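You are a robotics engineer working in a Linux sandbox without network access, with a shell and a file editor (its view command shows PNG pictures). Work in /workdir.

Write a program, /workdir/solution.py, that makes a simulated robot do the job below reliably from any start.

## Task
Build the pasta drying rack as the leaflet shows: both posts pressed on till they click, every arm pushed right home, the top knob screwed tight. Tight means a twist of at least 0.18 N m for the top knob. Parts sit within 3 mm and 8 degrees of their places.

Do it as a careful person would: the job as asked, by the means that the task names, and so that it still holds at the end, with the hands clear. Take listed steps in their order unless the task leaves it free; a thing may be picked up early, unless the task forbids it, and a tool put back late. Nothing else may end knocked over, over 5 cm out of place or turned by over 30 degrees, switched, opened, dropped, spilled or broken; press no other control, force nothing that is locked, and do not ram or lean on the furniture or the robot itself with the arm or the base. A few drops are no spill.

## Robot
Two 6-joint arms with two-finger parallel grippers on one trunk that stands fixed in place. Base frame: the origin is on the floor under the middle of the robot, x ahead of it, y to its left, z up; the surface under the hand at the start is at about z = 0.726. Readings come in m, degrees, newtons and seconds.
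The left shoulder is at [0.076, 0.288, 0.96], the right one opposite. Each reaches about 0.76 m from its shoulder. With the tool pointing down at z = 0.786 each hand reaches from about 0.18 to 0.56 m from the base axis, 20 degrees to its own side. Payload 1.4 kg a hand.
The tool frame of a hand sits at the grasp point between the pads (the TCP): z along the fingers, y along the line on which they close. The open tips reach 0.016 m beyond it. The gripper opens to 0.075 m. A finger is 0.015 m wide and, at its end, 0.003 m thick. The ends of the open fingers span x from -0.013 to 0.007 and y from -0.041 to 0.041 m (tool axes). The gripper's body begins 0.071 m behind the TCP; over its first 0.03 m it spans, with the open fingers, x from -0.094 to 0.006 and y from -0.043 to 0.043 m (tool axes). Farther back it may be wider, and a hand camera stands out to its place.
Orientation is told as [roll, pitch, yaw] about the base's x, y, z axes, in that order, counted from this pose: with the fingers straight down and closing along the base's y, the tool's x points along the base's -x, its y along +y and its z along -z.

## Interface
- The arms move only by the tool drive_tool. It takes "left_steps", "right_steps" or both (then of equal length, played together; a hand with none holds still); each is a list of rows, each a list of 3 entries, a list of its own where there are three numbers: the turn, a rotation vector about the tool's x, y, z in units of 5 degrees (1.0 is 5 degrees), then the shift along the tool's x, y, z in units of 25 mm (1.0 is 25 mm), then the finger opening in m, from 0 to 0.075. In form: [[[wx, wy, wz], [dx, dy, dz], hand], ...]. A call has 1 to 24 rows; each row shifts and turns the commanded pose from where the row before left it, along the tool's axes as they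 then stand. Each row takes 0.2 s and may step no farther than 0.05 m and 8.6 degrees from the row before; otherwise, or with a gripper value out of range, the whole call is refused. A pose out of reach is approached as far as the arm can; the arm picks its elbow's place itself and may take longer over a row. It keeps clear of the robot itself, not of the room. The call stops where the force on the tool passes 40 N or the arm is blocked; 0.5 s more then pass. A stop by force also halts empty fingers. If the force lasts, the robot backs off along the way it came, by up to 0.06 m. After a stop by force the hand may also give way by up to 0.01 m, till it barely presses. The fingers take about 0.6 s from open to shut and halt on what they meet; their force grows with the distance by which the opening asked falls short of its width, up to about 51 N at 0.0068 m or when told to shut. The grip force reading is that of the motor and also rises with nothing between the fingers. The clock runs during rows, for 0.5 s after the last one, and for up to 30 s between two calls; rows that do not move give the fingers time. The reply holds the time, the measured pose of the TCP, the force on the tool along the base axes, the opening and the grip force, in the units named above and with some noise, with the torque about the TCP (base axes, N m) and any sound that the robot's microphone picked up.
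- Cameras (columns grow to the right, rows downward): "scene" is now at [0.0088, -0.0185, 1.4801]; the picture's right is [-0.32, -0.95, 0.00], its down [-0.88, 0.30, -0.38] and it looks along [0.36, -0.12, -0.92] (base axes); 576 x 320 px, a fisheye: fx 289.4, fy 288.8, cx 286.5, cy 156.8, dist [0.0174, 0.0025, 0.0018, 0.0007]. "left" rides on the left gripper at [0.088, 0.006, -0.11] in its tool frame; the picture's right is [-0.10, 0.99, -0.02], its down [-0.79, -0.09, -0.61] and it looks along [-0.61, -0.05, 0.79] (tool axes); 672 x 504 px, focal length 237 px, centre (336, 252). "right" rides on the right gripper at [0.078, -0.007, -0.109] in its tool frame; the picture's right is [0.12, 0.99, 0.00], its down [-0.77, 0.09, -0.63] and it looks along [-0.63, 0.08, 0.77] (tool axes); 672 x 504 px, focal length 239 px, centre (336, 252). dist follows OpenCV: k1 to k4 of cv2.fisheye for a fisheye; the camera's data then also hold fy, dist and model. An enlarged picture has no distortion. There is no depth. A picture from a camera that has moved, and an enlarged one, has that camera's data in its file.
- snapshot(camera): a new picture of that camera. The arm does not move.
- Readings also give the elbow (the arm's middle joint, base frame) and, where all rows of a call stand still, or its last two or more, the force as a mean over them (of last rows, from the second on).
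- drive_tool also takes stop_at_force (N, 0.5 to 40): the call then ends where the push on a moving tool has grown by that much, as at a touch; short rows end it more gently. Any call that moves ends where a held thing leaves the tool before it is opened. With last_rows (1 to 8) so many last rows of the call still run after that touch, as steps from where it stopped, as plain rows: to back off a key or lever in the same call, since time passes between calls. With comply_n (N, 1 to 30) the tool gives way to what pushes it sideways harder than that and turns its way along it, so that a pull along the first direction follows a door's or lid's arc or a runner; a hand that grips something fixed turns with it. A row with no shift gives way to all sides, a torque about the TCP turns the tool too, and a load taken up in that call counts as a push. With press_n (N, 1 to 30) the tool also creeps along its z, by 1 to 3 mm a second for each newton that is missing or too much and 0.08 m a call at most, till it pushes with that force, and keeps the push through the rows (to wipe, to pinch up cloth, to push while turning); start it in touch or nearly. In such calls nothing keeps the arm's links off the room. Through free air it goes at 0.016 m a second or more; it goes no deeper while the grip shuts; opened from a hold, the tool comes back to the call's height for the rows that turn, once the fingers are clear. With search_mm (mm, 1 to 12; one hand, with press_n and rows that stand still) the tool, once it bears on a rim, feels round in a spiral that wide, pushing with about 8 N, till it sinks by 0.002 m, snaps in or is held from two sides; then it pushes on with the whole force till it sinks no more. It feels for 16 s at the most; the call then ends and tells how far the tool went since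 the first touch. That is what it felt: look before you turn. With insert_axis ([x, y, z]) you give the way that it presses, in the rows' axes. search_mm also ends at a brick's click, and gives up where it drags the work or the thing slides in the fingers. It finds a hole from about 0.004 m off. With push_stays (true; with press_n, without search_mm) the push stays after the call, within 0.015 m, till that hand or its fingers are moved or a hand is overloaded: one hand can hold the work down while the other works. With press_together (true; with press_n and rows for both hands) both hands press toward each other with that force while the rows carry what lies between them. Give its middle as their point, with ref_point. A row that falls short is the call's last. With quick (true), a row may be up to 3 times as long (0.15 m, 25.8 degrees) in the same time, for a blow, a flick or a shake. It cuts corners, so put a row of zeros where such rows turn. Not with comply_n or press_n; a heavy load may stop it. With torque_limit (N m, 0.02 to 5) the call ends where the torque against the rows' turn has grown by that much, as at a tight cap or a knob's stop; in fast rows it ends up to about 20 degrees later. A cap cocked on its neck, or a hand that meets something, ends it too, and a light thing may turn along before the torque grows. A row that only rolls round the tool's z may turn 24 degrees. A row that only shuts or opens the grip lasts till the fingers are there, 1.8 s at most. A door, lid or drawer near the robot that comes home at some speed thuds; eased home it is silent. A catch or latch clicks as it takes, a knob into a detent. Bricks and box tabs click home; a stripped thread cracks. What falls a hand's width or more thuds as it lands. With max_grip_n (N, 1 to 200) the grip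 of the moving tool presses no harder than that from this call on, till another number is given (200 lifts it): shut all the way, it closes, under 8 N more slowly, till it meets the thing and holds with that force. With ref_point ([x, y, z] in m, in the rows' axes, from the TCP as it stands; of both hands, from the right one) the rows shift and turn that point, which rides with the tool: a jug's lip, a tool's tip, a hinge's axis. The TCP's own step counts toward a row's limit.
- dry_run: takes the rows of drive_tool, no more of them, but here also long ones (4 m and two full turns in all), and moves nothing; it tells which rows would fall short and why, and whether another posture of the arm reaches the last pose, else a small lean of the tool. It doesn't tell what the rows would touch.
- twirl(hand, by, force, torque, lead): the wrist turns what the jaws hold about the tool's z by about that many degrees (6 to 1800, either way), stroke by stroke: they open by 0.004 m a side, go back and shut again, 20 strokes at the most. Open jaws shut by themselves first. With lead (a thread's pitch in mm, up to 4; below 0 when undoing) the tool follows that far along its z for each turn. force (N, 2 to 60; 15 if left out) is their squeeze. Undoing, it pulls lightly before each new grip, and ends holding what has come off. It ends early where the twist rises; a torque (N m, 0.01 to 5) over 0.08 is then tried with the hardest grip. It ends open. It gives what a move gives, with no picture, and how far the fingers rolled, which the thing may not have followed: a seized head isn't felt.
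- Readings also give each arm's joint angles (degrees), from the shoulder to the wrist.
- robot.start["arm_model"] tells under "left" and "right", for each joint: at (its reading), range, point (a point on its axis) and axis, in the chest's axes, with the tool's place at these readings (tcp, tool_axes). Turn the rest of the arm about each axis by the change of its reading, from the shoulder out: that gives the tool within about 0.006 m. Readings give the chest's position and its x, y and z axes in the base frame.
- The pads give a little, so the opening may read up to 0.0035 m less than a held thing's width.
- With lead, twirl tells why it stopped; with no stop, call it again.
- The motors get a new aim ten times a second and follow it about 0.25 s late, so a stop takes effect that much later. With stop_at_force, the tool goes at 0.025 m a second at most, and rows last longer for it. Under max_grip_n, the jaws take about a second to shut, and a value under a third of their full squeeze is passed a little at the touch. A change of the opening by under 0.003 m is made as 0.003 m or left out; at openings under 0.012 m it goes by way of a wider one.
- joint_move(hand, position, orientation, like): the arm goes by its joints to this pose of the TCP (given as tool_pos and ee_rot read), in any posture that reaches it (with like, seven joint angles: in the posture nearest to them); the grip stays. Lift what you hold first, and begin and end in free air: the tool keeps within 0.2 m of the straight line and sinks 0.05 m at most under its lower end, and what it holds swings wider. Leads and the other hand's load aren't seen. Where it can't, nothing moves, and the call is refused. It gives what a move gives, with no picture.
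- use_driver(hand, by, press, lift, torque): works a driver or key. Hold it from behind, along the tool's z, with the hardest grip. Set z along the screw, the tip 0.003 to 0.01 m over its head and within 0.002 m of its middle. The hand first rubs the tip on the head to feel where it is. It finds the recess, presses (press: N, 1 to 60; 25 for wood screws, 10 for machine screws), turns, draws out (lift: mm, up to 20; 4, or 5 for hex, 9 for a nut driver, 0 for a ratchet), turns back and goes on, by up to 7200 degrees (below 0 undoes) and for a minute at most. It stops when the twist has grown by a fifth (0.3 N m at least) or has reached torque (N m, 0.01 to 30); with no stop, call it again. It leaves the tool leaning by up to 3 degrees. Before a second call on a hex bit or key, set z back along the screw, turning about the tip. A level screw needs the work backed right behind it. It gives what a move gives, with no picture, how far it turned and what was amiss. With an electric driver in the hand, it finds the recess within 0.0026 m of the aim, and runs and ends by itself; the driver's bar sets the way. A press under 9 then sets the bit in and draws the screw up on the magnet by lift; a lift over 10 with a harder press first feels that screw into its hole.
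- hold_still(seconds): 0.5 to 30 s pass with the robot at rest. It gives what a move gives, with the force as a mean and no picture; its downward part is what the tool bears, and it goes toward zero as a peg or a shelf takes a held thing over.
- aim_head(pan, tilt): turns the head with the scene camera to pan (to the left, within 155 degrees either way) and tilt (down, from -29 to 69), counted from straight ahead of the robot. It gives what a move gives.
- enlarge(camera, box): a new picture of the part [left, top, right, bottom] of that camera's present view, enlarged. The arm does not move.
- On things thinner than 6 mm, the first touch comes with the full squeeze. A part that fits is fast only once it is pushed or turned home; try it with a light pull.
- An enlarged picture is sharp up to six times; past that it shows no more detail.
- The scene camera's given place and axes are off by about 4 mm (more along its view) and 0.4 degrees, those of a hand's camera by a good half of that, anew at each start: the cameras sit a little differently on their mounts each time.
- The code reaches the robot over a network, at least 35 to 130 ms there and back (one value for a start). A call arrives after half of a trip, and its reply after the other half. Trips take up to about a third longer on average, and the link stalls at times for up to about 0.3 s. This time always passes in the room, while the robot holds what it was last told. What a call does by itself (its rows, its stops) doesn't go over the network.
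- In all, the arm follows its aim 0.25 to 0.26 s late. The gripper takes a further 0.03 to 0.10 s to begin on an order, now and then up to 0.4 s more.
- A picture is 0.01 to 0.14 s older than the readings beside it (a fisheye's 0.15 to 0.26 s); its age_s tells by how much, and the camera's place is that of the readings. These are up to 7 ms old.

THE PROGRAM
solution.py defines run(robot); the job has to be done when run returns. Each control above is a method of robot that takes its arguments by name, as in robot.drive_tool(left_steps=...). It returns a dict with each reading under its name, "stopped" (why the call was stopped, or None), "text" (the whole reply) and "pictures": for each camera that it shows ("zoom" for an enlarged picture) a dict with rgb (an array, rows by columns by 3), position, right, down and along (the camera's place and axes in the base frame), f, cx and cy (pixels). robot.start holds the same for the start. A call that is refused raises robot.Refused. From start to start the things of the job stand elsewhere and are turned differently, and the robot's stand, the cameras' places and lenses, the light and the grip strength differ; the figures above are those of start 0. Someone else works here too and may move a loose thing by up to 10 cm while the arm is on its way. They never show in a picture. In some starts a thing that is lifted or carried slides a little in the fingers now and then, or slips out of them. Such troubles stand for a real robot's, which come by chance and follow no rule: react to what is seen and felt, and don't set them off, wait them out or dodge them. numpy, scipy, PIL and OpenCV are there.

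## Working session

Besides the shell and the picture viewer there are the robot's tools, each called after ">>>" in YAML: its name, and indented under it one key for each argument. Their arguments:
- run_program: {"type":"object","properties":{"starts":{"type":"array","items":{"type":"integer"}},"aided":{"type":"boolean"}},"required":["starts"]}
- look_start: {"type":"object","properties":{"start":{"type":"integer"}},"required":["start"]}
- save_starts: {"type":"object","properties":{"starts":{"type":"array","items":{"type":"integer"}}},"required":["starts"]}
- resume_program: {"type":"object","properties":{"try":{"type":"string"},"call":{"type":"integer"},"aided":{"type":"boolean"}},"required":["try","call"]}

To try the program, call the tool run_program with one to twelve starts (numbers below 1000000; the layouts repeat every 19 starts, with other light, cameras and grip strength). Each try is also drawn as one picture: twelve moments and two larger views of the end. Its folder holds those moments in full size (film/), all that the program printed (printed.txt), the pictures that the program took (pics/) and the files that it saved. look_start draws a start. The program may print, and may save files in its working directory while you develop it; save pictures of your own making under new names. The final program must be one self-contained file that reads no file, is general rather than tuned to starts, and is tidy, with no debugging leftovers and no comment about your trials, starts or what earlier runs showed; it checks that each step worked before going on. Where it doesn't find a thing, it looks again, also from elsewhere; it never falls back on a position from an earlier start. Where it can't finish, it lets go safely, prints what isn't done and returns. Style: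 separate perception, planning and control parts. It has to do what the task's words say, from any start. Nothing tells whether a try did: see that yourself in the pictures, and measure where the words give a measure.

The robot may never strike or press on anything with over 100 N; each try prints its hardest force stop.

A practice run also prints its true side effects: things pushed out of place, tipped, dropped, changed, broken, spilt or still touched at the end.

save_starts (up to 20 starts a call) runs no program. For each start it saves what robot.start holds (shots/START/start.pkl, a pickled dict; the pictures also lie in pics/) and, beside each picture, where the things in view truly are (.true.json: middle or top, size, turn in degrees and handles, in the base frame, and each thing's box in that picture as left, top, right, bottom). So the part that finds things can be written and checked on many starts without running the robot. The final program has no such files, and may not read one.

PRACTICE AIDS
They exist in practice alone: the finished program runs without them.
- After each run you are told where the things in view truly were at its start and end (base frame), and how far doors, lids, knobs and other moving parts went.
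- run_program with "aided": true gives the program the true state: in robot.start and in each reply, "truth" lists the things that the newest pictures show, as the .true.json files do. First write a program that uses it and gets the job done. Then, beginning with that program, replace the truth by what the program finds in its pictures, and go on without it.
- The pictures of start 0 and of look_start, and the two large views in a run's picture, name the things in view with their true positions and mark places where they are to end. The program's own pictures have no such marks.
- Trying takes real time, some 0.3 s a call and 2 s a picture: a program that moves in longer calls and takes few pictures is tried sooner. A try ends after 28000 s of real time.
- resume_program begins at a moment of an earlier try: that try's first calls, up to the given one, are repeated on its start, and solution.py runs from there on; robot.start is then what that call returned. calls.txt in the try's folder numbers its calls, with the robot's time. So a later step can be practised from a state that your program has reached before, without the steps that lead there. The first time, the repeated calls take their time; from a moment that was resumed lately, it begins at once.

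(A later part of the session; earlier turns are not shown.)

```bash
cd /workdir && cat src/i_skills.py
```

```text
# ======================================================================================
# Control: handling single parts
# ======================================================================================


class Skills:
    """Steps that move and look in turn. Each raises Trouble if it didn't work."""

    HOME, STROKE, TWIST, IDLE_TWIST = 2.2 * MM, 90 * DEG, 0.26, 0.1

    def __init__(self, world, eyes, planner, control):
        self.world, self.eyes, self.planner, self.control = world, eyes, planner, control
        self.latest = []

    def move(self, hand, T):
        hand.tool.local = np.eye(4)
        self.control.travel(hand, hand.solve(T))

    def resting(self, hand):
        return norm(difference(hand.tool.world, self.planner.rest_pose(hand))[:3]) < 0.03

    def rest(self, *hands):
        for hand in hands:
            if not self.resting(hand):
                self.move(hand, self.planner.rest_pose(hand))

    def take(self, *holds):
        """Closes the fingers on loose parts, or on parts of the rack."""
        busy, self.latest = [hold.hand for hold in holds], list(holds)
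        self.rest(*(hand for hand in self.world.hands if hand not in busy and not hand.held))
        for hold in holds:
            log("hold", hold.part.kind, hold.hand.name, "%.1f" % hold.cost, mm(hold.grasp)[2], "tilt %.0f" % (np.arctan2(-hold.grasp[2, 0], hold.grasp[2, 2]) / DEG % 360), "%.0f" % (hold.opening / MM), hold.part.middle)
            hold.part.world, hold.hand.opening = hold.origin, hold.opening
            self.move(hold.hand, hover(hold.part, hold.origin @ hold.grasp))
        if holds[0].part.parent:
            self.check(busy)
        goals = {}
        for hold in holds:
            part = hold.part
            if part.parent is None and not self.eyes.locate(hold.hand, part):
                raise Trouble(f"the {part.kind} isn't where it was")
            goals[hold.hand] = part.world @ (np.eye(4) if part.kind == "hub" else respun(part.world, hold.origin)) @ hold.grasp
        self.control.glide(goals)
        self.control.settle(goals, units((1.5, 1, 1.5), 2))
        self.control.grip({hand: 0 for hand in goals})
        log("take", part.kind, *[(mm(inv(T) @ hand.tool.world), hand.width) for hand, T in goals.items()])
        missed = [hold for hold in holds if not self.grips(hold.hand, hold.part)]
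        if missed:
            self.latest = missed
            raise Trouble(f"the fingers missed the {part.kind}")

    def grips(self, hand, part):
        """Whether the fingers stand as they do on this part. The pads give more on a wide, round one."""
        width = CARRYING[part.kind].width * self.world.kit.mm
        return 0.85 * width - 2 * MM < hand.width < width + 2 * MM

    def let_go(self, *hands):
        self.control.grip({hand: min(Hand.OPEN, hand.width + 16 * MM) for hand in hands})
        for hand in hands:
            hand.held = hand.mate = None
        self.control.glide({hand: self.planner.retreat(hand) for hand in hands})

    def pick(self, *holds):
        if holds:
            self.take(*holds)
            for hold in holds:
                hold.hand.carry(hold.part)
            self.control.glide({hold.hand: shift(HOVER * Z) @ hold.hand.tool.world for hold in holds})
        for hold in holds:
            self.inspect(hold.hand)

    def inspect(self, hand, anew=False):
        if not self.grips(hand, hand.held) or not self.eyes.in_hand(hand, anew):
            raise Trouble(f"the {hand.held.kind} has slipped")

    def put_down(self, hand, goal):
        part = hand.held
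        tool_at = lambda height: shift(height * Z) @ goal @ inv(part.local)
        unload = {hand: np.r_[-9.81 * Kit.MASS[part.kind] * Z, 0 * Z]}
        self.move(hand, tool_at(HOVER))
        if hand.width < 4 * MM:
            raise Trouble(f"the {part.kind} has slipped")
        self.eyes.in_hand(hand)
        self.control.glide({hand: tool_at(5 * MM)})
        self.control.settle({hand: tool_at(3 * MM)}, tries=3)
        self.control.press({hand: tool_at(-3 * MM)}, unload)
        self.control.press({hand: hand.tool.world}, unload)
        part.attach(None)
        part.world = goal
        self.let_go(hand)

    def relay(self, hold):
        """Lays a loose part elsewhere."""
        self.pick(hold)
        self.put_down(hold.hand, hold.goal)
        if not self.eyes.locate(hold.hand, hold.part, 3):
            raise Trouble(f"the {hold.part.kind} isn't where it was put")

    def check(self, hands, across=2):
        if not self.eyes.rack(hands, across):
            raise Trouble("the rack isn't as it was")

    def look(self, mate, across=2, steady=False):
        if not self.grips(mate.hand, mate.part):
            raise Trouble(f"the {mate.part.kind} has slipped")
        if not self.eyes.mating(mate, across, steady):
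            mate.hand.tool.local = np.eye(4)
            self.inspect(mate.hand, True)
            if not self.eyes.mating(mate, 6):
                raise Trouble(f"the {mate.part.kind} and its seat aren't both seen")

    def align(self, mate):
        """Brings a held part onto the axis of its seat, just short of touching."""
        self.control.glide({mate.hand: mate.tool_at(mate.entry + 6 * MM)})
        for gap_mm in (3, 2, 2, 2):
            self.control.settle({mate.hand: mate.tool_at(mate.entry + gap_mm * MM)}, units((0.6, 0.6, 1.2), 2))
            self.look(mate)
            if norm(mate.offset[:2]) < 0.8 * MM and norm(mate.offset[3:]) < 2.5 * DEG:
                break

    def lean(self, mates, force, ahead, spin=0, twist=0):
        goals = {mate.hand: mate.tool_at(max(mate.height - ahead, min(mate.height, -3 * MM)), spin) for mate in mates}
        done = self.control.press(goals, {mate.hand: -np.kron((force, twist), mate.home[:3, 2]) for mate in mates})
        log("lean", force, done, *[(mate.offset / units(1, 1)).round(1) for mate in mates], *[mate.hand.force for mate in mates])
        return done

    def present(self, hand, under, errand):
        """Brings the held part before a seat on the part under it. Returns the two as a mate."""
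        goal = self.planner.best_goal(hand, errand)
        if goal is None:
            raise Trouble(f"the {hand.held.kind} can't be brought to its seat as it is held")
        mate = Mate(hand, under, errand.seats[[T is goal for T in errand.goals].index(True)])
        self.move(hand, mate.tool_at(mate.entry + STAND_OFF))
        self.inspect(hand)
        return mate

    def enter(self, mate):
        """Starts a part into its seat with a light push and a twist to and fro. After a miss it twists farther, then aims aside."""
        hand, hand.mate = mate.hand, mate
        depth, force, *wiggles = {"arm": (2.8 * MM, 1.5, 0, 0), "knob": (3.5 * MM, 3, 25, 25)}.get(mate.part.kind, (5 * MM, 4, 2, 26))
        self.look(mate)
        for misses, aside_mm in enumerate((0, 0, 1.3, -1.3, 2.4, -2.4)):
            mate.aside, wiggle = aside_mm * MM * mate.blind_way, wiggles[misses % 2] * DEG
            self.align(mate)
            for _ in range(3):
                if mate.height > mate.entry - 2 * MM:
                    step = self.control.correction(hand, mate.tool_at(mate.height - 2.5 * MM), units((0.6, 0.6, 0.8), 2))[-1]
                    self.control.tap({hand: step}, False)
                    log("creep", (mate.offset / units(1, 1)).round(1))
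            for _ in range(2):
                for share, spin in ((0, 0), (0.5, wiggle), (1, -wiggle)):
                    if mate.height > mate.entry - depth - 1.5 * MM:
                        self.lean([mate], share * force, 3 * MM, spin)
                self.lean([mate], 0, 0, mate.offset[5])
                self.look(mate, 3, True)
                if mate.height < mate.entry - depth:
                    hand.origin, mate.aside = None, np.zeros(3)
                    return
        raise Trouble(f"the {mate.part.kind} doesn't go in")

    def push(self, mate, most):
        """Pushes a part along its axis, harder whenever it hardly moves, till it clicks. Returns the force that it came to."""
        force, borne = 2, 0
        with contextlib.suppress(Trouble):
            for _ in range(40):
                before = mate.height
                if force > most or mate.part.clicked or before < -12 * MM or not self.lean([mate], force, 4 * MM if force < 8 else 2 * MM):
                    break
                force, borne = force + 4 * (before - mate.height < 1.5 * MM), force
            for share in (0.5, 0):
                self.lean([mate], share * borne, 0)
        return borne

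    def work_in(self, mates, hard):
        """Pushes two opposite arms toward each other and twists them to and fro. Tells whether they stopped under a firm push.

        Where the hands seem to go on beyond home, the fingers are sliding along the arms.
        """
        force, rise, most, slide = (16, 3, 22, 5 * MM) if hard else (12, 1, 16, 1 * MM)
        left, stalled = [np.inf, np.inf], False
        with contextlib.suppress(Trouble):
            for share in (0.3, 0.65):
                self.lean(mates, share * force, 2 * MM)
            while not stalled and len(left) < 12 and force > 5 and np.ptp([mate.height for mate in mates]) < 15 * MM:
                if all(self.lean(mates, force, 2 * MM, spin * DEG) for spin in (10, -10)):
                    left.append(sum(mate.height for mate in mates))
                    force, stalled = min(force + rise, most), left[-3] - left[-1] < 2 * MM or left[-2] < -slide
                else:
                    force = most = force - 2
            for share in (0.8, 0.4):
                self.lean(mates, share * force, 0)
        self.lean(mates, 0, 0)
        return stalled and force >= 10

    def wind_back(self, mate):
        """Opens the fingers round the knob and swings them back for a new stroke. Returns how far the rack has turned."""
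        hand, knob, foot = mate.hand, mate.part, self.world.foot
        facing = lambda: inv(mate.under.world) @ frame(mate.home[:3, 2], mate.home[:3, 3] - hand.kinematics.base, mate.home[:3, 3])
        height, before = mate.height, foot.world
        self.control.grip({hand: hand.width + 14 * MM})
        mate.seat, knob.local = facing(), inv(self.planner.screwing_grasp())
        self.control.glide({hand: mate.tool_at(height, self.STROKE / 2)}, 0.6)
        knob.parent, knob.seat, knob.local = mate.under, mate.seat, mate.seat @ shift(height * Z)
        self.check([hand], 3)
        mate.seat = facing()
        return difference(foot.world, before)[5]

    def regrip(self, mate, spin):
        hand, knob = mate.hand, mate.part
        knob.world = mate.home @ shift(mate.height * Z) @ turn(2, spin)
        goal = {hand: knob.world @ self.planner.screwing_grasp()}
        if spin != self.STROKE / 2:
            self.control.glide(goal)
        self.control.settle(goal, units((1.5, 1, 1.5), 2), 3)
        self.control.grip({hand: 0})
        knob.attach(hand.tool)
        if not self.grips(hand, knob):
            raise Trouble("the fingers missed the knob")

    def stroke(self, mate, spot):
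        """Turns the knob by one stroke, drawing the rack back toward its spot if it has crept. Returns the twist that it took."""
        crept = (self.world.foot.middle - spot) * (1, 1, 0)
        mate.aside = -crept * 8 * MM / max(norm(crept), 16 * MM)
        self.lean([mate], 6, 0.5 * MM, -self.STROKE / 2)
        twist = mate.hand.torque[2]
        self.lean([mate], 0, 0, mate.offset[5])
        mate.aside = np.zeros(3)
        return twist

    def screw(self, mate):
        """Runs the knob down until it sinks no more or the rack turns with it, and then tightens it. Tells whether it is tight."""
        idle, heights, forces, spot = [], [np.inf] * 5, [16, 16, 18, 18, 20, 20], self.world.foot.middle
        while forces and len(idle) < 45:
            turned = self.wind_back(mate)
            heights.append(mate.height)
            if idle and (abs(turned) > 6 * DEG or heights[-6] - heights[-1] < 0.3 * MM):
                self.regrip(mate, 30 * DEG)
                if self.tighten(mate, forces.pop(0), np.median(idle + [self.IDLE_TWIST] * 3)):
                    return True
            else:
                self.regrip(mate, self.STROKE / 2)
                idle.append(self.stroke(mate, spot))
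        return False

    def tighten(self, mate, force, idle):
        """Bears down so that the rack can't turn, and turns the knob on until the twist has grown enough over the idle one.

        The joints' friction shows in that reading too, so it is believed only after a good way.
        """
        twists, tight = [], False
        for share in (0.3, 0.65, 1):
            self.lean([mate], share * force, 0, mate.offset[5])
        for spin in range(26, -40, -4):
            if not tight and self.lean([mate], force, 0, spin * DEG, 0.8 * self.TWIST):
                twists.append(mate.hand.torque[2] - idle)
                tight = len(twists) >= 7 and np.mean(twists[-3:]) >= self.TWIST
        log("tighten", force, idle, np.round(twists, 2))
        for share in (1, 0.65, 0.3, 0):
            self.lean([mate], share * force, 0, mate.offset[5])
        return tight

    def release(self, *mates):
        for mate in mates:
            part, height = mate.part, np.clip(mate.height, 0, mate.entry)
            part.parent, part.seat, part.local = mate.under, mate.seat, mate.seat @ shift(height * Z)
        self.let_go(*(mate.hand for mate in mates))

    def gauge(self, *mates):
        """Lets go of parts in their seats, measures how deep they sit, and takes the hands away."""
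        hands = [mate.hand for mate in mates]
        self.release(*mates)
        self.check(hands, 4)
        self.rest(*hands)
        if not all(mate.part.gauged and mate.part.offset[2] < self.HOME for mate in mates):
            self.check([])

    def seize(self, *holds):
        """Takes hold of parts that are in their seats. Returns them as mates."""
        self.take(*holds)
        for hold in holds:
            part, under = hold.part, hold.part.parent
            seat = part.seat @ respun(part.seat, part.local)
            hold.hand.carry(part)
            hold.hand.mate, hold.hand.origin = Mate(hold.hand, under, seat), None
        return [hold.hand.mate for hold in holds]

    def regrasp(self, parts):
        """Takes hold of each of these parts in its seat, with one of the hands given for it."""
        holds = [self.planner.choose(part, Errand(hands, [part.world]), PRESSING[part.kind]) for part, hands in parts.items()]
        if None in holds:
            raise Trouble("a part of the rack can't be reached")
        return self.seize(*holds) if holds else []

    def swing(self, hold):
        """Turns and slides the whole rack by one of its hubs."""
        hand, hub, foot = hold.hand, hold.part, self.world.foot
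        mate, = self.seize(hold)
        start = hub.world
        self.control.glide({hand: hold.goal @ inv(hub.local)}, 0.4)
        self.control.settle({hand: hold.goal @ inv(hub.local)}, units(3, 2), 3)
        self.control.relax(hand)
        went = difference(hub.world, start)
        foot.world = shift(*went[:2], 0) @ foot.world @ turn(2, went[5])
        hub.world = mate.home
        self.release(mate)
        self.check([hand], 5)

    def free(self, hand, keep):
        """Draws a hand back after a trouble. A part in its seat is left there, and any other is laid down unless it is to be kept."""
        part, mate = hand.held, hand.mate
        if mate and (hand.origin is None or hand.width < 4 * MM):
            self.release(mate)
        elif part is None or hand.width < 4 * MM:
            self.world.forget(part)
            self.let_go(hand)
        else:
            if mate:
                self.control.glide({hand: shift((mate.entry + STAND_OFF - mate.height) * mate.home[:3, 2]) @ hand.tool.world}, 0.1)
                hand.mate = None
            if not keep:
                self.put_down(hand, self.planner.way_back(hand))
```

```bash
cd /workdir && cat src/h_control.py src/c_world.py
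```

```text
# ======================================================================================
# Control: driving the soft arms
# ======================================================================================


class Link:
    """Passes calls to the robot, and each reply's readings on to the world."""

    def __init__(self, robot, world):
        self.robot, self.world = robot, world
        self.start = self.reply = robot.start

    def call(self, name, **arguments):
        try:
            reply = getattr(self.robot, name)(**arguments)
        except self.robot.Refused as refusal:
            raise Trouble(f"the robot refused {name}: {refusal}") from None
        if "left_tool_pos" in reply:
            self.reply = reply
            for hand in self.world.hands:
                hand.update(reply)
        for hand in self.world.hands:
            if hand.mate and any(sound in str(reply.get("heard")) for sound in ("snap", "click")):
                hand.held.clicked = True
        return reply


class Controller:
    """Moves the arms. It keeps track of each commanded pose, from which the rows of a call go on."""

    FRICTION = np.array([0.43, 0.38, 0.5, 0.62, 0.66, 0.6]) * DEG
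    SCATTER = np.array([0.2, 0.17, 0.2, 0.13, 0.08, 0.08]) * DEG
    STRETCHED = np.array([0, 0.6, 0.6, 0.2, 0, 0]) * DEG
    STIFFNESS = np.array([80.0, 80.0, 80.0, 10.0, 10.0, 10.0])
    FLEX, MOST_WINDUP = 0.06, 27 * DEG

    def __init__(self, link, world, planner):
        self.link, self.world, self.planner = link, world, planner

    @staticmethod
    def strides(hand, path):
        """The steps between rows of joints, where 1 is the longest that a row may take."""
        poses = hand.kinematics.forward(path)
        steps = inv(poses[:-1]) @ poses[1:]
        return np.maximum(norm(steps[:, :3, 3]) / 0.045, norm(rot_log(steps)) / (7.5 * DEG)) + 1e-9

    def play(self, paths):
        """Commands each hand through its rows of joints, all together."""
        count = max(map(len, paths.values()))
        paths = {hand: np.array([self.commanded(hand), *path] + [path[-1]] * (count - len(path))) for hand, path in paths.items()}
        pieces = np.ceil(np.max([self.strides(*item) for item in paths.items()], 0) / 1.03).astype(int)
        poses = {hand: hand.kinematics.forward(np.vstack([np.linspace(a, b, n + 1)[1:] for a, b, n in zip(path, path[1:], pieces)]))
                 for hand, path in paths.items()}
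        for first in range(0, pieces.sum(), 24):
            self._drive({hand: [hand.aim, *poses[hand][first:first + 24]] for hand in poses})

    def _drive(self, poses):
        """One call that steps each hand through its poses. After a row out of reach, the command stays at the row before."""
        steps = {}
        for hand, chain in poses.items():
            gaps = [gap(inv(A) @ B).round(9) / units(25, 5) for A, B in zip(chain, chain[1:])]
            steps[hand.name + "_steps"] = [[step[3:].tolist(), step[:3].tolist(), float(hand.opening)] for step in gaps]
        reply = self.link.call("drive_tool", **steps)
        balked = {hand: int(re.search(r"\d+", text)[0]) for hand in poses for key, text in reply.items()
                  if key.startswith(hand.name + " hand out of reach")}
        for hand, chain in poses.items():
            hand.aim, hand.flex = (hand.reading, np.zeros(6)) if reply["stopped"] else (chain[balked.get(hand, 0) - 1], hand.flex)
        if reply["stopped"] or any(norm(difference(poses[hand][-1], hand.reading) / units(12, 6)) > 1 for hand in balked):
            raise Trouble(reply["stopped"] or "a pose was out of reach")
        for hand in balked:
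            self.jump(hand, hand.joints)

    def jump(self, hand, joints):
        """Lets the robot find its own way to these joints, which sets the commanded pose anew."""
        T = hand.kinematics.forward(joints)
        angles = Rotation.from_matrix(T[:3, :3] @ np.diag([-1.0, 1.0, -1.0])).as_euler("xyz", degrees=True)
        self.link.call("joint_move", hand=hand.name, position=T[:3, 3].tolist(), orientation=angles.tolist(),
                       like=np.insert(joints / DEG, 2, 0).tolist())
        hand.aim = T

    def lead(self, hand, joints, ways, spring=0):
        """How far the command has to run ahead of joints that move these ways (-1 to 1), against friction and sag.

        spring is how far each joint's spring is to be wound up besides, to push on something.
        """
        own = hand.kinematics.weight(joints) / self.STIFFNESS
        load = -9.81 * (Kit.MASS[hand.held.kind] if hand.held else 0) * hand.kinematics.jacobian(joints)[2] / self.STIFFNESS - spring
        return (self.FRICTION + 0.15 * np.abs(own + load)) * ways - 0.025 * own - load

    def rows(self, hand, waypoints, pace):
        """Rows along joint waypoints that start and end gently; pace 1 is the longest step allowed."""
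        dense = np.vstack([leg(a, b, 0.5 * DEG) for a, b in zip(waypoints, waypoints[1:])])
        way, speed = np.r_[0, np.cumsum(self.strides(hand, dense))], [1.0]
        while sum(speed) * pace < way[-1]:
            count = len(speed) + 1
            speed = [min(1.0, (i + 1) / 3, (count - i) / 3) for i in range(count)]
        marks = np.cumsum(speed) / sum(speed) * way[-1]
        return np.array([np.interp(marks, way, column) for column in dense.T]).T

    def commanded(self, hand):
        return hand.kinematics.inverse(hand.aim)

    def travel(self, hand, goal):
        """Takes an arm to these joints by a free route."""
        route = self.planner.route(hand, goal)
        rows = self.rows(hand, [self.commanded(hand)] + route[1:], 0.7 if hand.held else 1.0)
        self.play({hand: rows})
        self.jump(hand, goal + self.lead(hand, goal, np.clip((goal - hand.joints) / (0.4 * DEG), -0.8, 0.8)))

    @staticmethod
    def line(hand, T, count):
        """So many rows of joints that take the tool to this pose, with what it holds going straight."""
        ends = hand.tool.world @ hand.point, T @ hand.point
        return hand.solve(np.array([blend(*ends, t) for t in np.linspace(0, 1, count)]) @ inv(hand.point))

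    def glide(self, goals, pace=0.25):
        """Moves each hand's tool in a straight line to its goal."""
        paths = {}
        for hand, T in goals.items():
            line = self.line(hand, T, 16)
            margins = hand.kinematics.margin(line)
            if margins.min() < min(margins[0], 0) - 1.5 * DEG:
                raise Trouble(f"the {hand.name} hand can't reach along its line")
            rows = self.rows(hand, line, pace)
            ways = np.clip(np.diff(np.r_[line[:1], rows], axis=0) / (0.1 * DEG), -1, 1)
            led = [q + self.lead(hand, q, way) for q, way in zip(rows, ways)]
            paths[hand] = [*led, led[-1], rows[-1]]
        self.play(paths)

    def correction(self, hand, T, leeway):
        """How far a tool is from its goal in leeways, now and after a tap, and the steps of the fewest joints for that tap.

        leeway tells what it may be off along and round the axes of the held part, or else of the tool.
        """
        now, goal = hand.tool.world @ hand.point, T @ hand.point
        weigh = np.kron(np.eye(2), goal[:3, :3].T) / leeway[:, None]
        slopes, miss = weigh @ hand.kinematics.jacobian(hand.joints, now[:3, 3]), weigh @ difference(goal, now)
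        scatter = self.SCATTER + self.STRETCHED * min(1, np.exp((48 * DEG - hand.joints[2]) / (12 * DEG)))
        options = []
        for used in list(itertools.product((0, 1), repeat=6))[1:]:
            step = np.linalg.lstsq(np.r_[slopes * used, np.eye(6) / (10 * DEG)], np.r_[miss, np.zeros(6)], rcond=None)[0]
            left, noise = norm(miss - slopes @ step), norm(norm(slopes.T) * scatter * used)
            options.append((np.hypot(3 * left, noise), np.hypot(left, noise), step * used))
        return norm(miss), *min(options, key=lambda option: option[0])[1:]

    def tap(self, steps, learn=True):
        """Knocks joints over their friction by these steps, and learns how hard a knock that takes."""
        before, paths = {hand: hand.joints for hand in steps}, {}
        for hand, step in steps.items():
            q, ways = hand.joints, np.sign(step) * np.where(step > 0, *hand.stiction)
            knock = q + self.lead(hand, q, ways) + step + np.clip(0.2 * step, -0.2 * DEG, 0.2 * DEG)
            paths[hand] = [knock, knock, q + step + self.lead(hand, q, 0)]
        self.play(paths)
        for hand, step in steps.items():
            log('tap', hand.name[0], (step / DEG).round(2), ((hand.joints - before[hand]) / DEG).round(2))
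            if learn:
                went = (hand.joints - before[hand]) * np.sign(step)
                lack = np.where(went < 0.04 * DEG, np.maximum(np.abs(step), 0.13 * DEG), 0.5 * (np.abs(step) - went))
                change = np.clip(lack / (self.lead(hand, hand.joints, 1) - self.lead(hand, hand.joints, 0)), -0.2, 0.3)
                hand.stiction = np.clip(hand.stiction + change * np.array([step > 0, step < 0]), 0.5, 3)

    def settle(self, goals, leeway=units(1.5, 2), tries=8):
        """Taps the joints until each tool is within the leeway of its goal, or as near as taps will bring it."""
        for k in range(tries):
            fixes = {hand: self.correction(hand, T, leeway) for hand, T in goals.items()}
            steps = {hand: step for hand, (miss, after, step) in fixes.items() if miss > max(1, after * (0.5 + k / tries))}
            if not steps:
                break
            self.tap(steps)

    def press(self, goals, loads):
        """Leans each tool toward its goal, where it would put this force and torque on the held part's end.

        Each joint is a spring, so each is commanded beyond its place by its own share of the load.
        Returns False, without moving, where the joints can't be wound up so far.
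        """
        paths, springs = {}, {}
        count = 2 + int(max(norm(difference(T, hand.tool.world)[3:]) for hand, T in goals.items()) / (3 * DEG))
        for hand, T in goals.items():
            line, paths[hand] = self.line(hand, T, count), []
            for before, joints in zip(line, line[1:]):
                point = (hand.pose_at(joints) @ hand.point)[:3, 3]
                spring = springs[hand] = hand.kinematics.jacobian(joints, point).T @ loads[hand] / self.STIFFNESS
                windup = self.lead(hand, joints, np.clip((joints - before) / (0.25 * DEG), -0.8, 0.8), spring)
                paths[hand].append(joints + windup + self.FLEX * spring - hand.flex)
                if not np.abs(windup).max() < self.MOST_WINDUP or hand.kinematics.margin(paths[hand][-1]) < -1.5 * DEG:
                    return False
        for hand, path in paths.items():
            hand.flex = self.FLEX * springs[hand]
            paths[hand] = [(self.commanded(hand) + path[0]) / 2, *path, path[-1], path[-1]]
        self.play(paths)
        return True

    def relax(self, *hands):
        """Ends any push of these hands, all at once."""
        self.press({hand: hand.tool.world for hand in hands}, dict.fromkeys(hands, np.zeros(6)))

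    def grip(self, openings):
        for hand, opening in openings.items():
            hand.opening = opening
        self.play({hand: [self.commanded(hand)] * 3 for hand in openings})


def camera_pose(data):
    rotation = Rotation.from_matrix(np.c_[data["right"], data["down"], data["along"]])
    return pose(rotation.as_matrix(), data["position"])


def solid(pieces, rods, slack):
    """A piece of the robot: convex pieces, and rods (two ends and a radius, in mm) that stand in for them."""
    shape = Shape(slack=slack * MM)
    for corners in pieces:
        shape.add_piece(corners)
    shape.balls = np.vstack([beads(*rod) for rod in rods]) * MM
    return shape


def finger_shape(side):
    sections = [box(x, np.multiply(side, y), [z]) for z, x, y in
                ((16, (-6, 7), (1.4, 3)), (-15, (-37, 9), (1.8, 8)), (-38, (-60, 10), (3.3, 17)), (-71, (-94, 13), (5.5, 28)))]
    sections[-1] = np.r_[sections[-1], box((-93, 12), (side * 4.6, side * 28), [-57])]
    rods = [((0, side * 3, 10), (3, side * 6, -20), 6), ((-10, side * 3, 0), (-30, side * 5, -30), 6),
            ((0, side * 10, -35), (-35, side * 10, -45), 11), ((0, side * 14, -62), (-80, side * 14, -64), 14)]
    return solid([np.r_[a, b] for a, b in zip(sections, sections[1:])], rods, 1.5)


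class Hand:
    """What is known of one arm: its joints and their errors, its camera, its shape and what it holds."""

    OPEN = 0.075

    def __init__(self, name, start):
        self.name, self.side = name, 1 if name == "left" else -1
        self.kinematics = Kinematics(name, start["chest position"])
        self.zero, self.flex = np.zeros(6), np.zeros(6)
        self.stiction = np.tile([1.6, 1.2, 1.0, 1.15, 1.1, 1.2], (2, 1))
        self.opening, self.aim = self.OPEN, None
        self.held = self.origin = self.mate = None
        cheeks = [box((-94, 13), y, (-92, -60)) for y in ((-45, -18), (18, 45))]
        palm = solid([*cheeks, box((-94, 11), (-18, 18), (-92, -71)), box((-90, -60), (-20, 20), (-115, -90)),
                      prism(2, (-44, 0, 0), 30, (-200, -90)), box((-20, 80), (-6, 6), (-133, -121))],
                     [((-5, y, -78), (-76, y, -78), 19) for y in (-27, 0, 27)] + [((-44, 0, -100), (-44, 0, -170), 34)], 4)
        self.wrist = Node(np.eye(4))
        self.tool = Node(np.eye(4), self.wrist, palm)
        self.mount = inv(read_pose(start, name)) @ camera_pose(start["pictures"][name])
        housing = solid([box((-15, 15), (-15, 15), (-36, -2))], [((0, 0, -18), (0, 0, -18), 22)], 1)
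        self.camera = Node(self.mount, self.tool, housing)
        self.fingers = [Node(np.eye(4), self.tool, finger_shape(side)) for side in (1, -1)]
        self.limbs = [Node(np.eye(4), None, shape) for shape in (
            solid([prism(2, (0, 0, 0), 45, (0, 305))], [((0, 0, 40), (0, 0, 264), 48)], 8),
            solid([box((-40, 275), (-38, 38), (25, 92))], [((0, 0, 40), (245, 0, 60), 42)], 8),
            solid([prism(2, (74, 0, 0), 33, (-45, 80)), box((0, 74), (-38, 38), (-30, 60))], [((74, 0, -15), (74, 0, 50), 36)], 8))]
        self.update(start)

    def update(self, reply):
        self.reading = read_pose(reply, self.name)
        rounded, grain = np.delete(reply[self.name + "_joint angles"], 2) * DEG, units(0.1, 0.1)
        slopes = np.r_[self.kinematics.jacobian(rounded) / grain[:, None], np.eye(6) / grain[3]]
        misses = np.r_[difference(self.reading, self.kinematics.forward(rounded)) / grain, np.zeros(6)]
        self.joints = rounded + np.linalg.lstsq(slopes, misses, rcond=None)[0]
        self.width = reply[self.name + "_width"]
        self.force = np.array(reply.get(self.name + "_mean force", reply[self.name + "_force"]))
        self.torque = np.array(reply[self.name + "_ft_torque"])
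        frames = self.links(self.joints)
        self.wrist.local = frames[-1]
        for limb, T in zip(self.limbs, frames[1:]):
            limb.local = T
        for finger, side in zip(self.fingers, (1, -1)):
            finger.local = shift(side * self.width / 2 * Y)

    def links(self, joints):
        return self.kinematics.links(joints + self.zero - self.flex)

    def pose_at(self, joints):
        """Where the tool truly is at these joint readings."""
        return self.links(joints)[-1] @ self.tool.local

    def solve(self, T):
        """The joint readings at which the tool truly has this pose."""
        return self.kinematics.inverse(T @ inv(self.tool.local)) - self.zero + self.flex

    def ease(self, T):
        return self.kinematics.margin(self.solve(T))

    def rezero(self):
        """Puts the error that was seen in the tool's pose down to the joints, so that it holds in other postures."""
        self.zero = self.kinematics.inverse(self.tool.world) - self.joints
        self.wrist.local, self.tool.local = self.tool.world, np.eye(4)

    def carry(self, part):
        part.attach(self.tool)
        self.held, self.origin = part, part.world

    @property
    def point(self):
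        """The frame that matters in a move, in the tool's frame: that of the held part, if any."""
        return self.held.local if self.held else np.eye(4)

    @property
    def bodies(self):
        return [self.tool, self.camera, *self.fingers, *self.limbs]


class World:
    """Everything that is known about the robot and the work."""

    def __init__(self, start):
        self.hands = [Hand(name, start) for name in HANDS]
        self.head = Node(camera_pose(start["pictures"]["scene"]))
        self.scene = Node(np.eye(4), self.head)
        self.plate = Node(shift(start["chest position"]), None, solid(
            [box((-100, 157), (-410, 410), (-90, -70))], [((145, -400, -80), (145, 400, -80), 14)], 15))
        self.kit = Kit(1.0)
        self.board = Part("board", self.kit, shift(0.73 * Z))
        self.leaflet = None
        self.parts, self.mirages = [], []

    def forget(self, part):
        self.parts = [other for other in self.parts if other is not part]

    def doubt(self, part):
        """Forgets a loose part, and from now on trusts less what looks like it in that place."""
        self.forget(part)
        self.mirages.append(part)

    @property
    def top(self):
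        return self.board.local[2, 3]

    @property
    def table(self):
        return self.top - Kit.BOARD_THICK * self.kit.mm

    def ground(self, points):
        """The height of the board or of the table under these points."""
        inside = np.abs(place(inv(self.board.world), points)[..., :2]) < np.array(Kit.BOARD) * self.kit.mm
        return self.table + (self.top - self.table) * inside.all(-1)

    def notched(self, point, way):
        """Whether a drying arm with this middle and heading would lie in the notches of the rails."""
        x, y = place(inv(self.board.world), point)[:2] / self.kit.mm
        return 137 < abs(y) < 357 and abs(x + 24) < 47 and abs(wrap(way - heading(self.board.world[:3, 0]), np.pi)) < 8 * DEG

    def bed(self, a, b, radius):
        """The heights of the two ends of a rod that lies from a to b on whatever is there."""
        points, steps, rises = np.linspace(a, b, 29), np.linspace(-1, 1, 29), np.linspace(-35, 35, 141) * MM
        balls = np.vstack([part.balls for part in self.parts + [self.board] if part.parent is None])
        overlap = np.square(balls[:, 3] + radius) - np.square(norm(points[:, None, :2] - balls[:, :2]))
        floor = np.maximum(self.ground(points) + radius, np.where(overlap > 0, balls[:, 2] + np.sqrt(overlap.clip(0)), 0).max(1))
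        middles = (floor - np.outer(rises, steps)).max(1)
        return middles.min() + rises[middles.argmin()] * steps[[0, -1]]

    def plausible(self, point):
        """Whether a loose part may be seen at this point of the table."""
        near = np.abs(place(inv(self.board.world), point)[:2]) < np.array(Kit.BOARD) * self.kit.mm + 0.25
        back = inv(self.plate.world)
        hidden = self.plate.shape.hides(place(back, self.scene.world[:3, 3]), place(back, [point]), 0)[0]
        return near.all() and not hidden and not (self.leaflet and self.leaflet.covers(point))

    def bodies(self):
        return self.parts + [self.plate] + [body for hand in self.hands for body in hand.bodies]

    def loose(self, kind):
        return self.on(None, kind)

    def on(self, under, kind):
        return [part for part in self.parts if part.kind == kind and part.parent is under]

    def arm_in(self, hub, hole):
        """The arm in a hub's hole, or None."""
        way = self.kit.mouth(hole)[:3, 2]
        return next((arm for arm in self.on(hub, "arm") if arm.seat[:3, 2] @ way > 0.9), None)

    def free_seats(self):
        """For each seat of the rack that is ready for its part: the kind of that part, the part under it and the seat."""
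        ready = [part for part in self.rack if part.home or part is self.foot]
        holes = [("arm", hub, seat) for hub in ready if hub.kind == "hub"
                 for hole, seat in enumerate(self.kit.seats("arm", "hub")) if not self.arm_in(hub, hole)]
        return holes + [(kind, part, self.kit.seats(kind, under)[0]) for kind, under in Kit.SEATS
                        for part in ready if part.kind == under and not self.on(part, kind)]

    @property
    def foot(self):
        return next((part for part in self.parts if part.kind == "foot"), None)

    @property
    def rack(self):
        return self.carried(self.foot)

    def carried(self, node):
        """The parts that move with this node."""
        return [part for part in self.parts if node in part.chain()]

    def other(self, hand):
        return self.hands[hand is self.hands[0]]
```

```bash
cd /workdir && cat src/f_eyes.py
```

```text
# ======================================================================================
# Perception: taking pictures and keeping the world up to date
# ======================================================================================


class Eyes:
    """Takes pictures and corrects the world's poses by them."""

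    PLAY = spread(1.8, 0.5) + spread(0, (0.4, 0.4, 0.6), shift(-0.044, 0, -0.17))
    JOINT_ERRORS = np.array([1, 0.7, 0.7, 2, 2, 3]) * DEG
    ENOUGH = 0.62

    def __init__(self, link, world):
        self.link, self.world = link, world
        self.lenses = {name: (data["f"], np.array([data["cx"], data["cy"]]), np.array(data["rgb"].shape[1::-1]))
                       for name, data in link.start["pictures"].items()}

    def _enlarge(self, name, camera, middle, size):
        whole = self.lenses[name][2]
        size = np.minimum(size, whole)
        corner = np.clip(middle - size / 2, 0, whole - size)
        reply = self.link.call("enlarge", camera=name, box=[int(v) for v in (*corner, *(corner + size))])
        data = reply["pictures"]["zoom"]
        if name == "scene":
            self.world.head.local = camera_pose(data)
        return Picture(data, camera)

    def shoot(self, hand, points, border=10 * MM):
        """A picture of these points from a hand's camera, or from the head if hand is None."""
        name, camera = (hand.name, hand.camera) if hand else ("scene", self.world.scene)
        f, centre, whole = self.lenses[name]
        local = place(inv(camera.world), points)
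        plane = local[:, :2] / np.maximum(local[:, 2:], 0.01)
        pixels = np.clip(centre + f * (plane if hand else unit(plane) * np.arctan(norm(plane))[:, None]), 0, whole)
        aspect = np.array([1, 0.75 if hand else 1])
        wide = ((np.ptp(pixels, axis=0) + 2 * border * f / np.median(norm(local))) / aspect).max()
        return self._enlarge(name, camera, (pixels.min(0) + pixels.max(0)) / 2, max(wide, whole[0] / 6) * aspect)

    def aim(self, pan):
        self.link.call("aim_head", pan=pan, tilt=58)
        self.link.call("hold_still", seconds=0.5)

    def tiles(self):
        """Six enlarged pictures from the head that cover the table in front of the robot."""
        f, centre, _ = self.lenses["scene"]
        return [self._enlarge("scene", self.world.scene, centre + f * np.array([u, v]), np.full(2, 0.47 * f))
                for u in (-0.43, 0, 0.43) for v in (-0.12, 0.19)]

    def first_survey(self):
        """Finds the board, the leaflet and the parts. Returns the pictures, or None if the work isn't seen."""
        world, pictures = self.world, self.tiles()
        world.parts = []
        seen = PlanView(pictures, world.top).board()
        if seen is None:
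            return None
        world.kit.resize(seen[1])
        world.board.local = seen[0] @ shift(-Kit.BOARD[0] * world.kit.mm * X)
        survey = Survey(world, pictures)
        edge = survey.leaflet()
        world.leaflet = None if edge is None else Leaflet(edge)
        scale = survey.gauge()
        if scale is None:
            return None
        world.kit.resize(scale)
        Fit(pictures, [world.board], {world.board: spread((6, 6, 0), (0, 0, 1))}, world.bodies()).run()
        self.complete(survey)
        return pictures

    def missing(self):
        counts = {kind: count - sum(p.kind == kind for p in self.world.parts) for kind, count in Kit.COUNT.items()}
        return {kind: count for kind, count in counts.items() if count}

    def complete(self, survey):
        for kind in ("foot", "long post", "arm", "hub", "knob", "short post"):
            if kind in self.missing():
                self.world.parts += survey.find(kind, self.missing()[kind])

    def resurvey(self):
        """Looks over the table anew, forgets the parts that aren't where they were, and searches for them."""
        world, pictures = self.world, self.tiles()
        Fit(pictures, [world.board], {world.board: spread((4, 4, 0), (0, 0, 0.7))}, world.bodies()).run()
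        if len(world.rack) > 1 and not self._find_rack(pictures):
            raise Trouble("the rack isn't seen standing")
        for part in [part for part in world.parts if not part.home and world.carried(part) == [part]]:
            if part.chain()[-1] in world.parts:
                if part.parent:
                    self._slide(pictures, part)
                fit = Fit(pictures, [part], {part: 4 * self._play(part, 2)}, world.bodies()).run()
                if fit.denies(part, self.ENOUGH):
                    log("gone", part.kind, "%.2f %d" % (fit.certainty(part), fit.support()[1]))
                    world.forget(part)
        self._find_seated(pictures)
        self.complete(Survey(world, pictures))

    def _find_seated(self, pictures):
        """Looks whether missing parts sit in the rack's free seats."""
        world = self.world
        for kind, under, seat in world.free_seats():
            part = Part(kind, world.kit, seat)
            part.parent, part.seat = under, seat
            if kind in self.missing() and self._slide(pictures, part) > Survey.SURE:
                log("found seated", kind, part.offset / MM)
                world.parts.append(part)

    def _find_rack(self, pictures):
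        """Finds the rack again, also if it has been slid. Tells whether it was found."""
        foot, start = self.world.foot, self.world.foot.world
        for reach in (0, 4):
            guesses = [shift(*slide, 0) @ start for slide in itertools.product(np.arange(-reach, reach + 1) * 0.03, repeat=2)]
            best_fit(pictures, foot, guesses, lambda _: foot.level_spread(9, 0.2, 0.2, 0), [self.world.plate])
            if self._find_turn(pictures, 28 + 15 * reach) > self.ENOUGH:
                return True
        foot.world = start
        return False

    def _find_turn(self, pictures, most=28):
        """Finds how the rack is turned, within so many degrees. Returns the share of edges that agree."""
        world, foot, results = self.world, self.world.foot, []
        for guess in [foot.world @ turn(2, angle * DEG) for angle in range(-most, most + 1, 4)]:
            foot.world = guess
            fit = Fit(pictures, world.rack, {**self._hands_play(), foot: self._play(foot, 3)}, world.bodies()).run()
            results.append((fit.support()[0], foot.world))
            fit.undo()
        share, foot.world = max(results, key=lambda result: result[0])
        log("find turn", np.round([r[0] for r in results], 2))
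        return share

    def sight(self, hand, tries=1):
        """Finds where a hand's camera is from the parts that it sees. Returns the picture and the joints, or None."""
        world = self.world
        whole = self.lenses[hand.name][2]
        picture = self._enlarge(hand.name, hand.camera, whole * (0.5, 0.42), whole * 0.55)
        bodies, results = world.parts + [world.board], []
        for error in [0, *np.random.default_rng(0).normal(0, self.JOINT_ERRORS, (tries - 1, 6))]:
            hand.tool.world = hand.links(hand.joints + error)[-1]
            Fit([picture], bodies, {hand.tool: spread(5, 2)}, world.bodies()).run(tolerances=(3,))
            fit = Fit([picture], bodies, {hand.tool: spread(4, 1)}, world.bodies()).run()
            results.append((fit.support()[0], hand.tool.local))
            if results[-1][0] > 0.86:
                break
        share, best = max(results, key=lambda result: result[0])
        log("%.2f/%d" % (share, len(results)))
        hand.tool.local = best if share > 0.7 else np.eye(4)
        picture.camera = Node(hand.camera.world)
        picture.blockers = [Node(body.world, None, body.shape) for body in hand.bodies]
        return (picture, hand.joints) if share > 0.7 else None

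    def calibrate(self, tiles, sights):
        """Finds the errors of the joints and the cameras, and the true size and place of the work.

        First all pictures are brought to agree with each other, then with the joints' readings.
        """
        world = self.world
        things = world.parts + [world.board]
        views = [(hand, *view) for hand in sights for view in sights[hand]]
        free = {part: loose_spread(part) / 4 for part in world.parts}
        free.update({picture.camera: spread(4, 1) for _, picture, _ in views})
        free.update({world.scene: spread(6, 0.5), world.board: spread((2, 2, 0.2), (0.02, 0.02, 0.3))})
        Fit(tiles + [view[1] for view in views], things, free, [world.plate]).run(False, (1.0, 0.5, 0.3))

        def moved(T, x):
            lever = T[:3, 3] - centre
            return shift(centre + x[:3]) @ turn(2, x[3]) @ pose(T, lever * (1 + x[4]))

        def misfit(x):
            errors = dict(zip(world.hands, x[5:].reshape(2, 2, 6)))
            rows = [gap(inv(world.head.world) @ moved(world.scene.world, x)) / units(4.5, 0.4)]
            for hand, picture, joints in views:
                camera = hand.kinematics.forward(joints + errors[hand][0]) @ hand.camera.local @ nudge(errors[hand][1])
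                rows.append(gap(inv(camera) @ moved(picture.camera.world, x)) / units(1.2, 0.3))
            for zero, mount in errors.values():
                rows += [zero / self.JOINT_ERRORS, mount / units(2, 0.25)]
            return np.concatenate(rows)

        centre = world.board.middle
        result = least_squares(misfit, np.zeros(29), x_scale=0.01, loss="cauchy", f_scale=3)
        x = result.x
        world.kit.resize(world.kit.mm / MM * (1 + x[4]))
        for node in things + [world.scene] + [world.leaflet] * (world.leaflet is not None):
            node.world = moved(node.world, x)
        for hand, (zero, mount) in zip(world.hands, x[5:].reshape(2, 2, 6)):
            hand.zero, hand.camera.local, hand.tool.local = zero, hand.camera.local @ nudge(mount), np.eye(4)
            hand.update(self.link.reply)
        return result

    def _play(self, part, across):
        """How far a part may have moved against what carries it; the rack may have slid by across mm."""
        if part.parent is None:
            tall = len(self.world.carried(part)) > 1
            return part.level_spread(across, 0.2, 0.2, 0.5 * across) if tall else loose_spread(part) / 4
        if not isinstance(part.parent, Part):
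            return spread((0.7, 0.3, 0.7), (0.7, 1.2, 0.7), inv(part.local))
        if part.kind == "arm":
            return spread((0.2, 0.2, 0.5 if part.home else 1.5), (0.8, 0.8, 0))
        return spread((0.15, 0.15, 0.15 if part.home else 1), (0.2, 0.2, 1))

    def _hands_play(self):
        return {hand.tool: self.PLAY for hand in self.world.hands}

    def _fit(self, pictures, parts, across, steady=(), first=True):
        """Fits these parts of the rack and in the hands; steady names the nodes that have hardly moved since the last look.

        If its hubs and arms don't agree, the rack may have turned.
        """
        free = {**self._hands_play(), **{part: self._play(part, across) for part in parts}}
        free.update({node: free[node] / 7 for node in steady})
        fit = Fit(pictures, parts, free, self.world.bodies()).run()
        show(fit)
        share, count = fit.support([part for part in self.world.rack if part.kind in ("hub", "arm") and part.home])
        if first and share < 0.72 and count > 30:
            fit.undo()
            self._find_turn(pictures)
            return self._fit(pictures, parts, across, steady, False)
        return fit

    def _rephase(self, pictures, part):
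        """Finds anew how a part with six-sided ends is turned about its own axis."""
        if part.kind in ("foot", "long post", "short post"):
            guesses = [part.world @ turn(2, angle * DEG) for angle in (0, -10, 10, -20, 20, 30)]
            best_fit(pictures, part, guesses, lambda _: spread(0.3, (0.2, 0.2, 6)), self.world.bodies(), False)

    def locate(self, hand, part, unsure=1):
        """Looks at a loose part from the hand above it, and if need be from the head too. Forgets it if it isn't about there."""
        world, pictures = self.world, []
        for eye, play in ((hand, self._play(part, 2) * unsure ** 2), (None, part.level_spread(5, 4, 5, 8))):
            pictures.append(self.shoot(eye, part.corners, 25 * MM))
            fit = Fit(pictures, world.parts + [world.board], {hand.tool: self.PLAY, part: play}, world.bodies()).run()
            show(fit)
            log("locate", part.kind, sup(fit, [part], None), "%.2f" % fit.certainty(part), mm(hand.tool.local))
            if fit.certainty(part) >= self.ENOUGH:
                self._rephase(pictures, part)
                return True
            fit.undo()
        world.doubt(part)
        return False

    def _needed(self, part, start):
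        """The share of a held part's edges that has to agree: less if it still sits in the fingers as at the start."""
        return 0.45 if norm(difference(part.local, start) / units(2.5, 5)) < 1 else self.ENOUGH

    def in_hand(self, hand, anew=False):
        """Finds how the held part sits in the fingers, also after it has slid. Tells whether it was seen.

        The hand's camera hardly sees a tilt between the fingers, so the head helps to choose among the guesses.
        """
        part, blockers = hand.held, self.world.bodies()
        pictures, start = [self.shoot(hand, part.corners, 15 * MM)], part.local
        unsure = lambda _: spread((2, 0.7, 2), (1.5, 3, 1.5), inv(part.local))
        share = best_fit(pictures, part, [part.world], unsure, blockers)
        if share < 0.85 or anew:
            slips = itertools.product((0, -10, 10, -20, 20), ((0, 0), (0, 5), (0, -5), (-8, 0), (8, 0), (-16, 0), (16, 0)))
            guesses = [hand.tool.world @ shift(drop * MM * Z) @ turn(1, tilt * DEG) @ start @ shift(slide * MM * Z)
                       for tilt, (slide, drop) in slips]
            both = pictures + [self.shoot(None, part.corners, 30 * MM)]
            best_fit(both, part, guesses, unsure, blockers, favour=0.07, also=self._hands_play())
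            share = best_fit(pictures, part, [part.world], lambda _: self._play(part, 0), blockers, False)
        log("in hand", part.kind, "%.2f" % share, mm(inv(start) @ part.local))
        if share < self._needed(part, start):
            part.local = start
            return False
        return True

    def mating(self, mate, across=2, steady=False):
        """Measures a held part against its seat. Tells whether both were seen, and neither picture speaks against that."""
        world, part, start = self.world, mate.part, mate.part.local
        axis = place(mate.home, np.outer((mate.entry - 0.05, mate.entry + 0.04), Z))
        pictures = [self.shoot(mate.hand, axis, 28 * MM), self.shoot(None, np.r_[axis, part.corners], 25 * MM)]
        fit = self._fit(pictures, world.rack + [part], across, [mate.hand.tool, part] * steady)
        log("look", sup(fit, world.rack, [part]), (mate.offset / units(1, 1)).round(1), "doubt %.2f" % (fit.doubt(part, mate.under, part.world[:3, 3]) / MM), (world.foot.middle / MM).round(1))
        views = [fit.support(bodies, picture) for bodies in (world.rack, [part]) for picture in pictures]
        if (fit.support([part])[0] < self._needed(part, start) or fit.support(world.rack)[0] < self.ENOUGH
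                or any(share < 0.5 and count > 25 for share, count in views)):
            fit.undo()
            return False
        return True

    def _slide(self, pictures, part):
        """Finds how deep a part sits in its seat, where it may have sunk by itself. Returns the share of edges that agree."""
        home, entry = part.parent.world @ part.seat, part.kit.entry(part.kind, part.parent.kind)
        guesses = [part.world] + [home @ shift(height * Z) for height in np.arange(0, entry, 4 * MM)]
        return best_fit(pictures, part, guesses, lambda _: 4 * self._play(part, 0), self.world.bodies(), favour=0.1)

    def rack(self, hands=(), across=2):
        """Looks at the whole rack from the head and from these hands. Tells whether all of it is there."""
        rack = self.world.rack
        points = np.vstack([part.corners for part in rack])
        top = points[points[:, 2] > points[:, 2].max() - 0.06]
        pictures = [self.shoot(hand, top) for hand in hands] + [self.shoot(None, points)]
        fit = self._fit(pictures, rack, across)
        doubtful = [part for part in rack if part.parent and not part.home and fit.denies(part, 0.75)]
        if doubtful:
            fit.undo()
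            self._fit(pictures, [part for part in rack if part not in doubtful], across)
            for part in doubtful:
                self._slide(pictures, part)
            fit = self._fit(pictures, rack, across)
        log("rack", sup(fit, rack), (self.world.foot.middle / MM).round(1), *[p.kind[:3] + "%.1f" % (p.offset[2] / MM) + ("" if p.home else "(%.2f,%.2f,%d)" % (fit.certainty(p), *fit.support([p], rims=True))) for p in rack if p.parent])
        for part in rack:
            part.gauged = fit.gauges(part)
        if fit.support()[0] < self.ENOUGH or any(fit.denies(part, 0.5) for part in doubtful):
            fit.undo()
            return False
        return True
```

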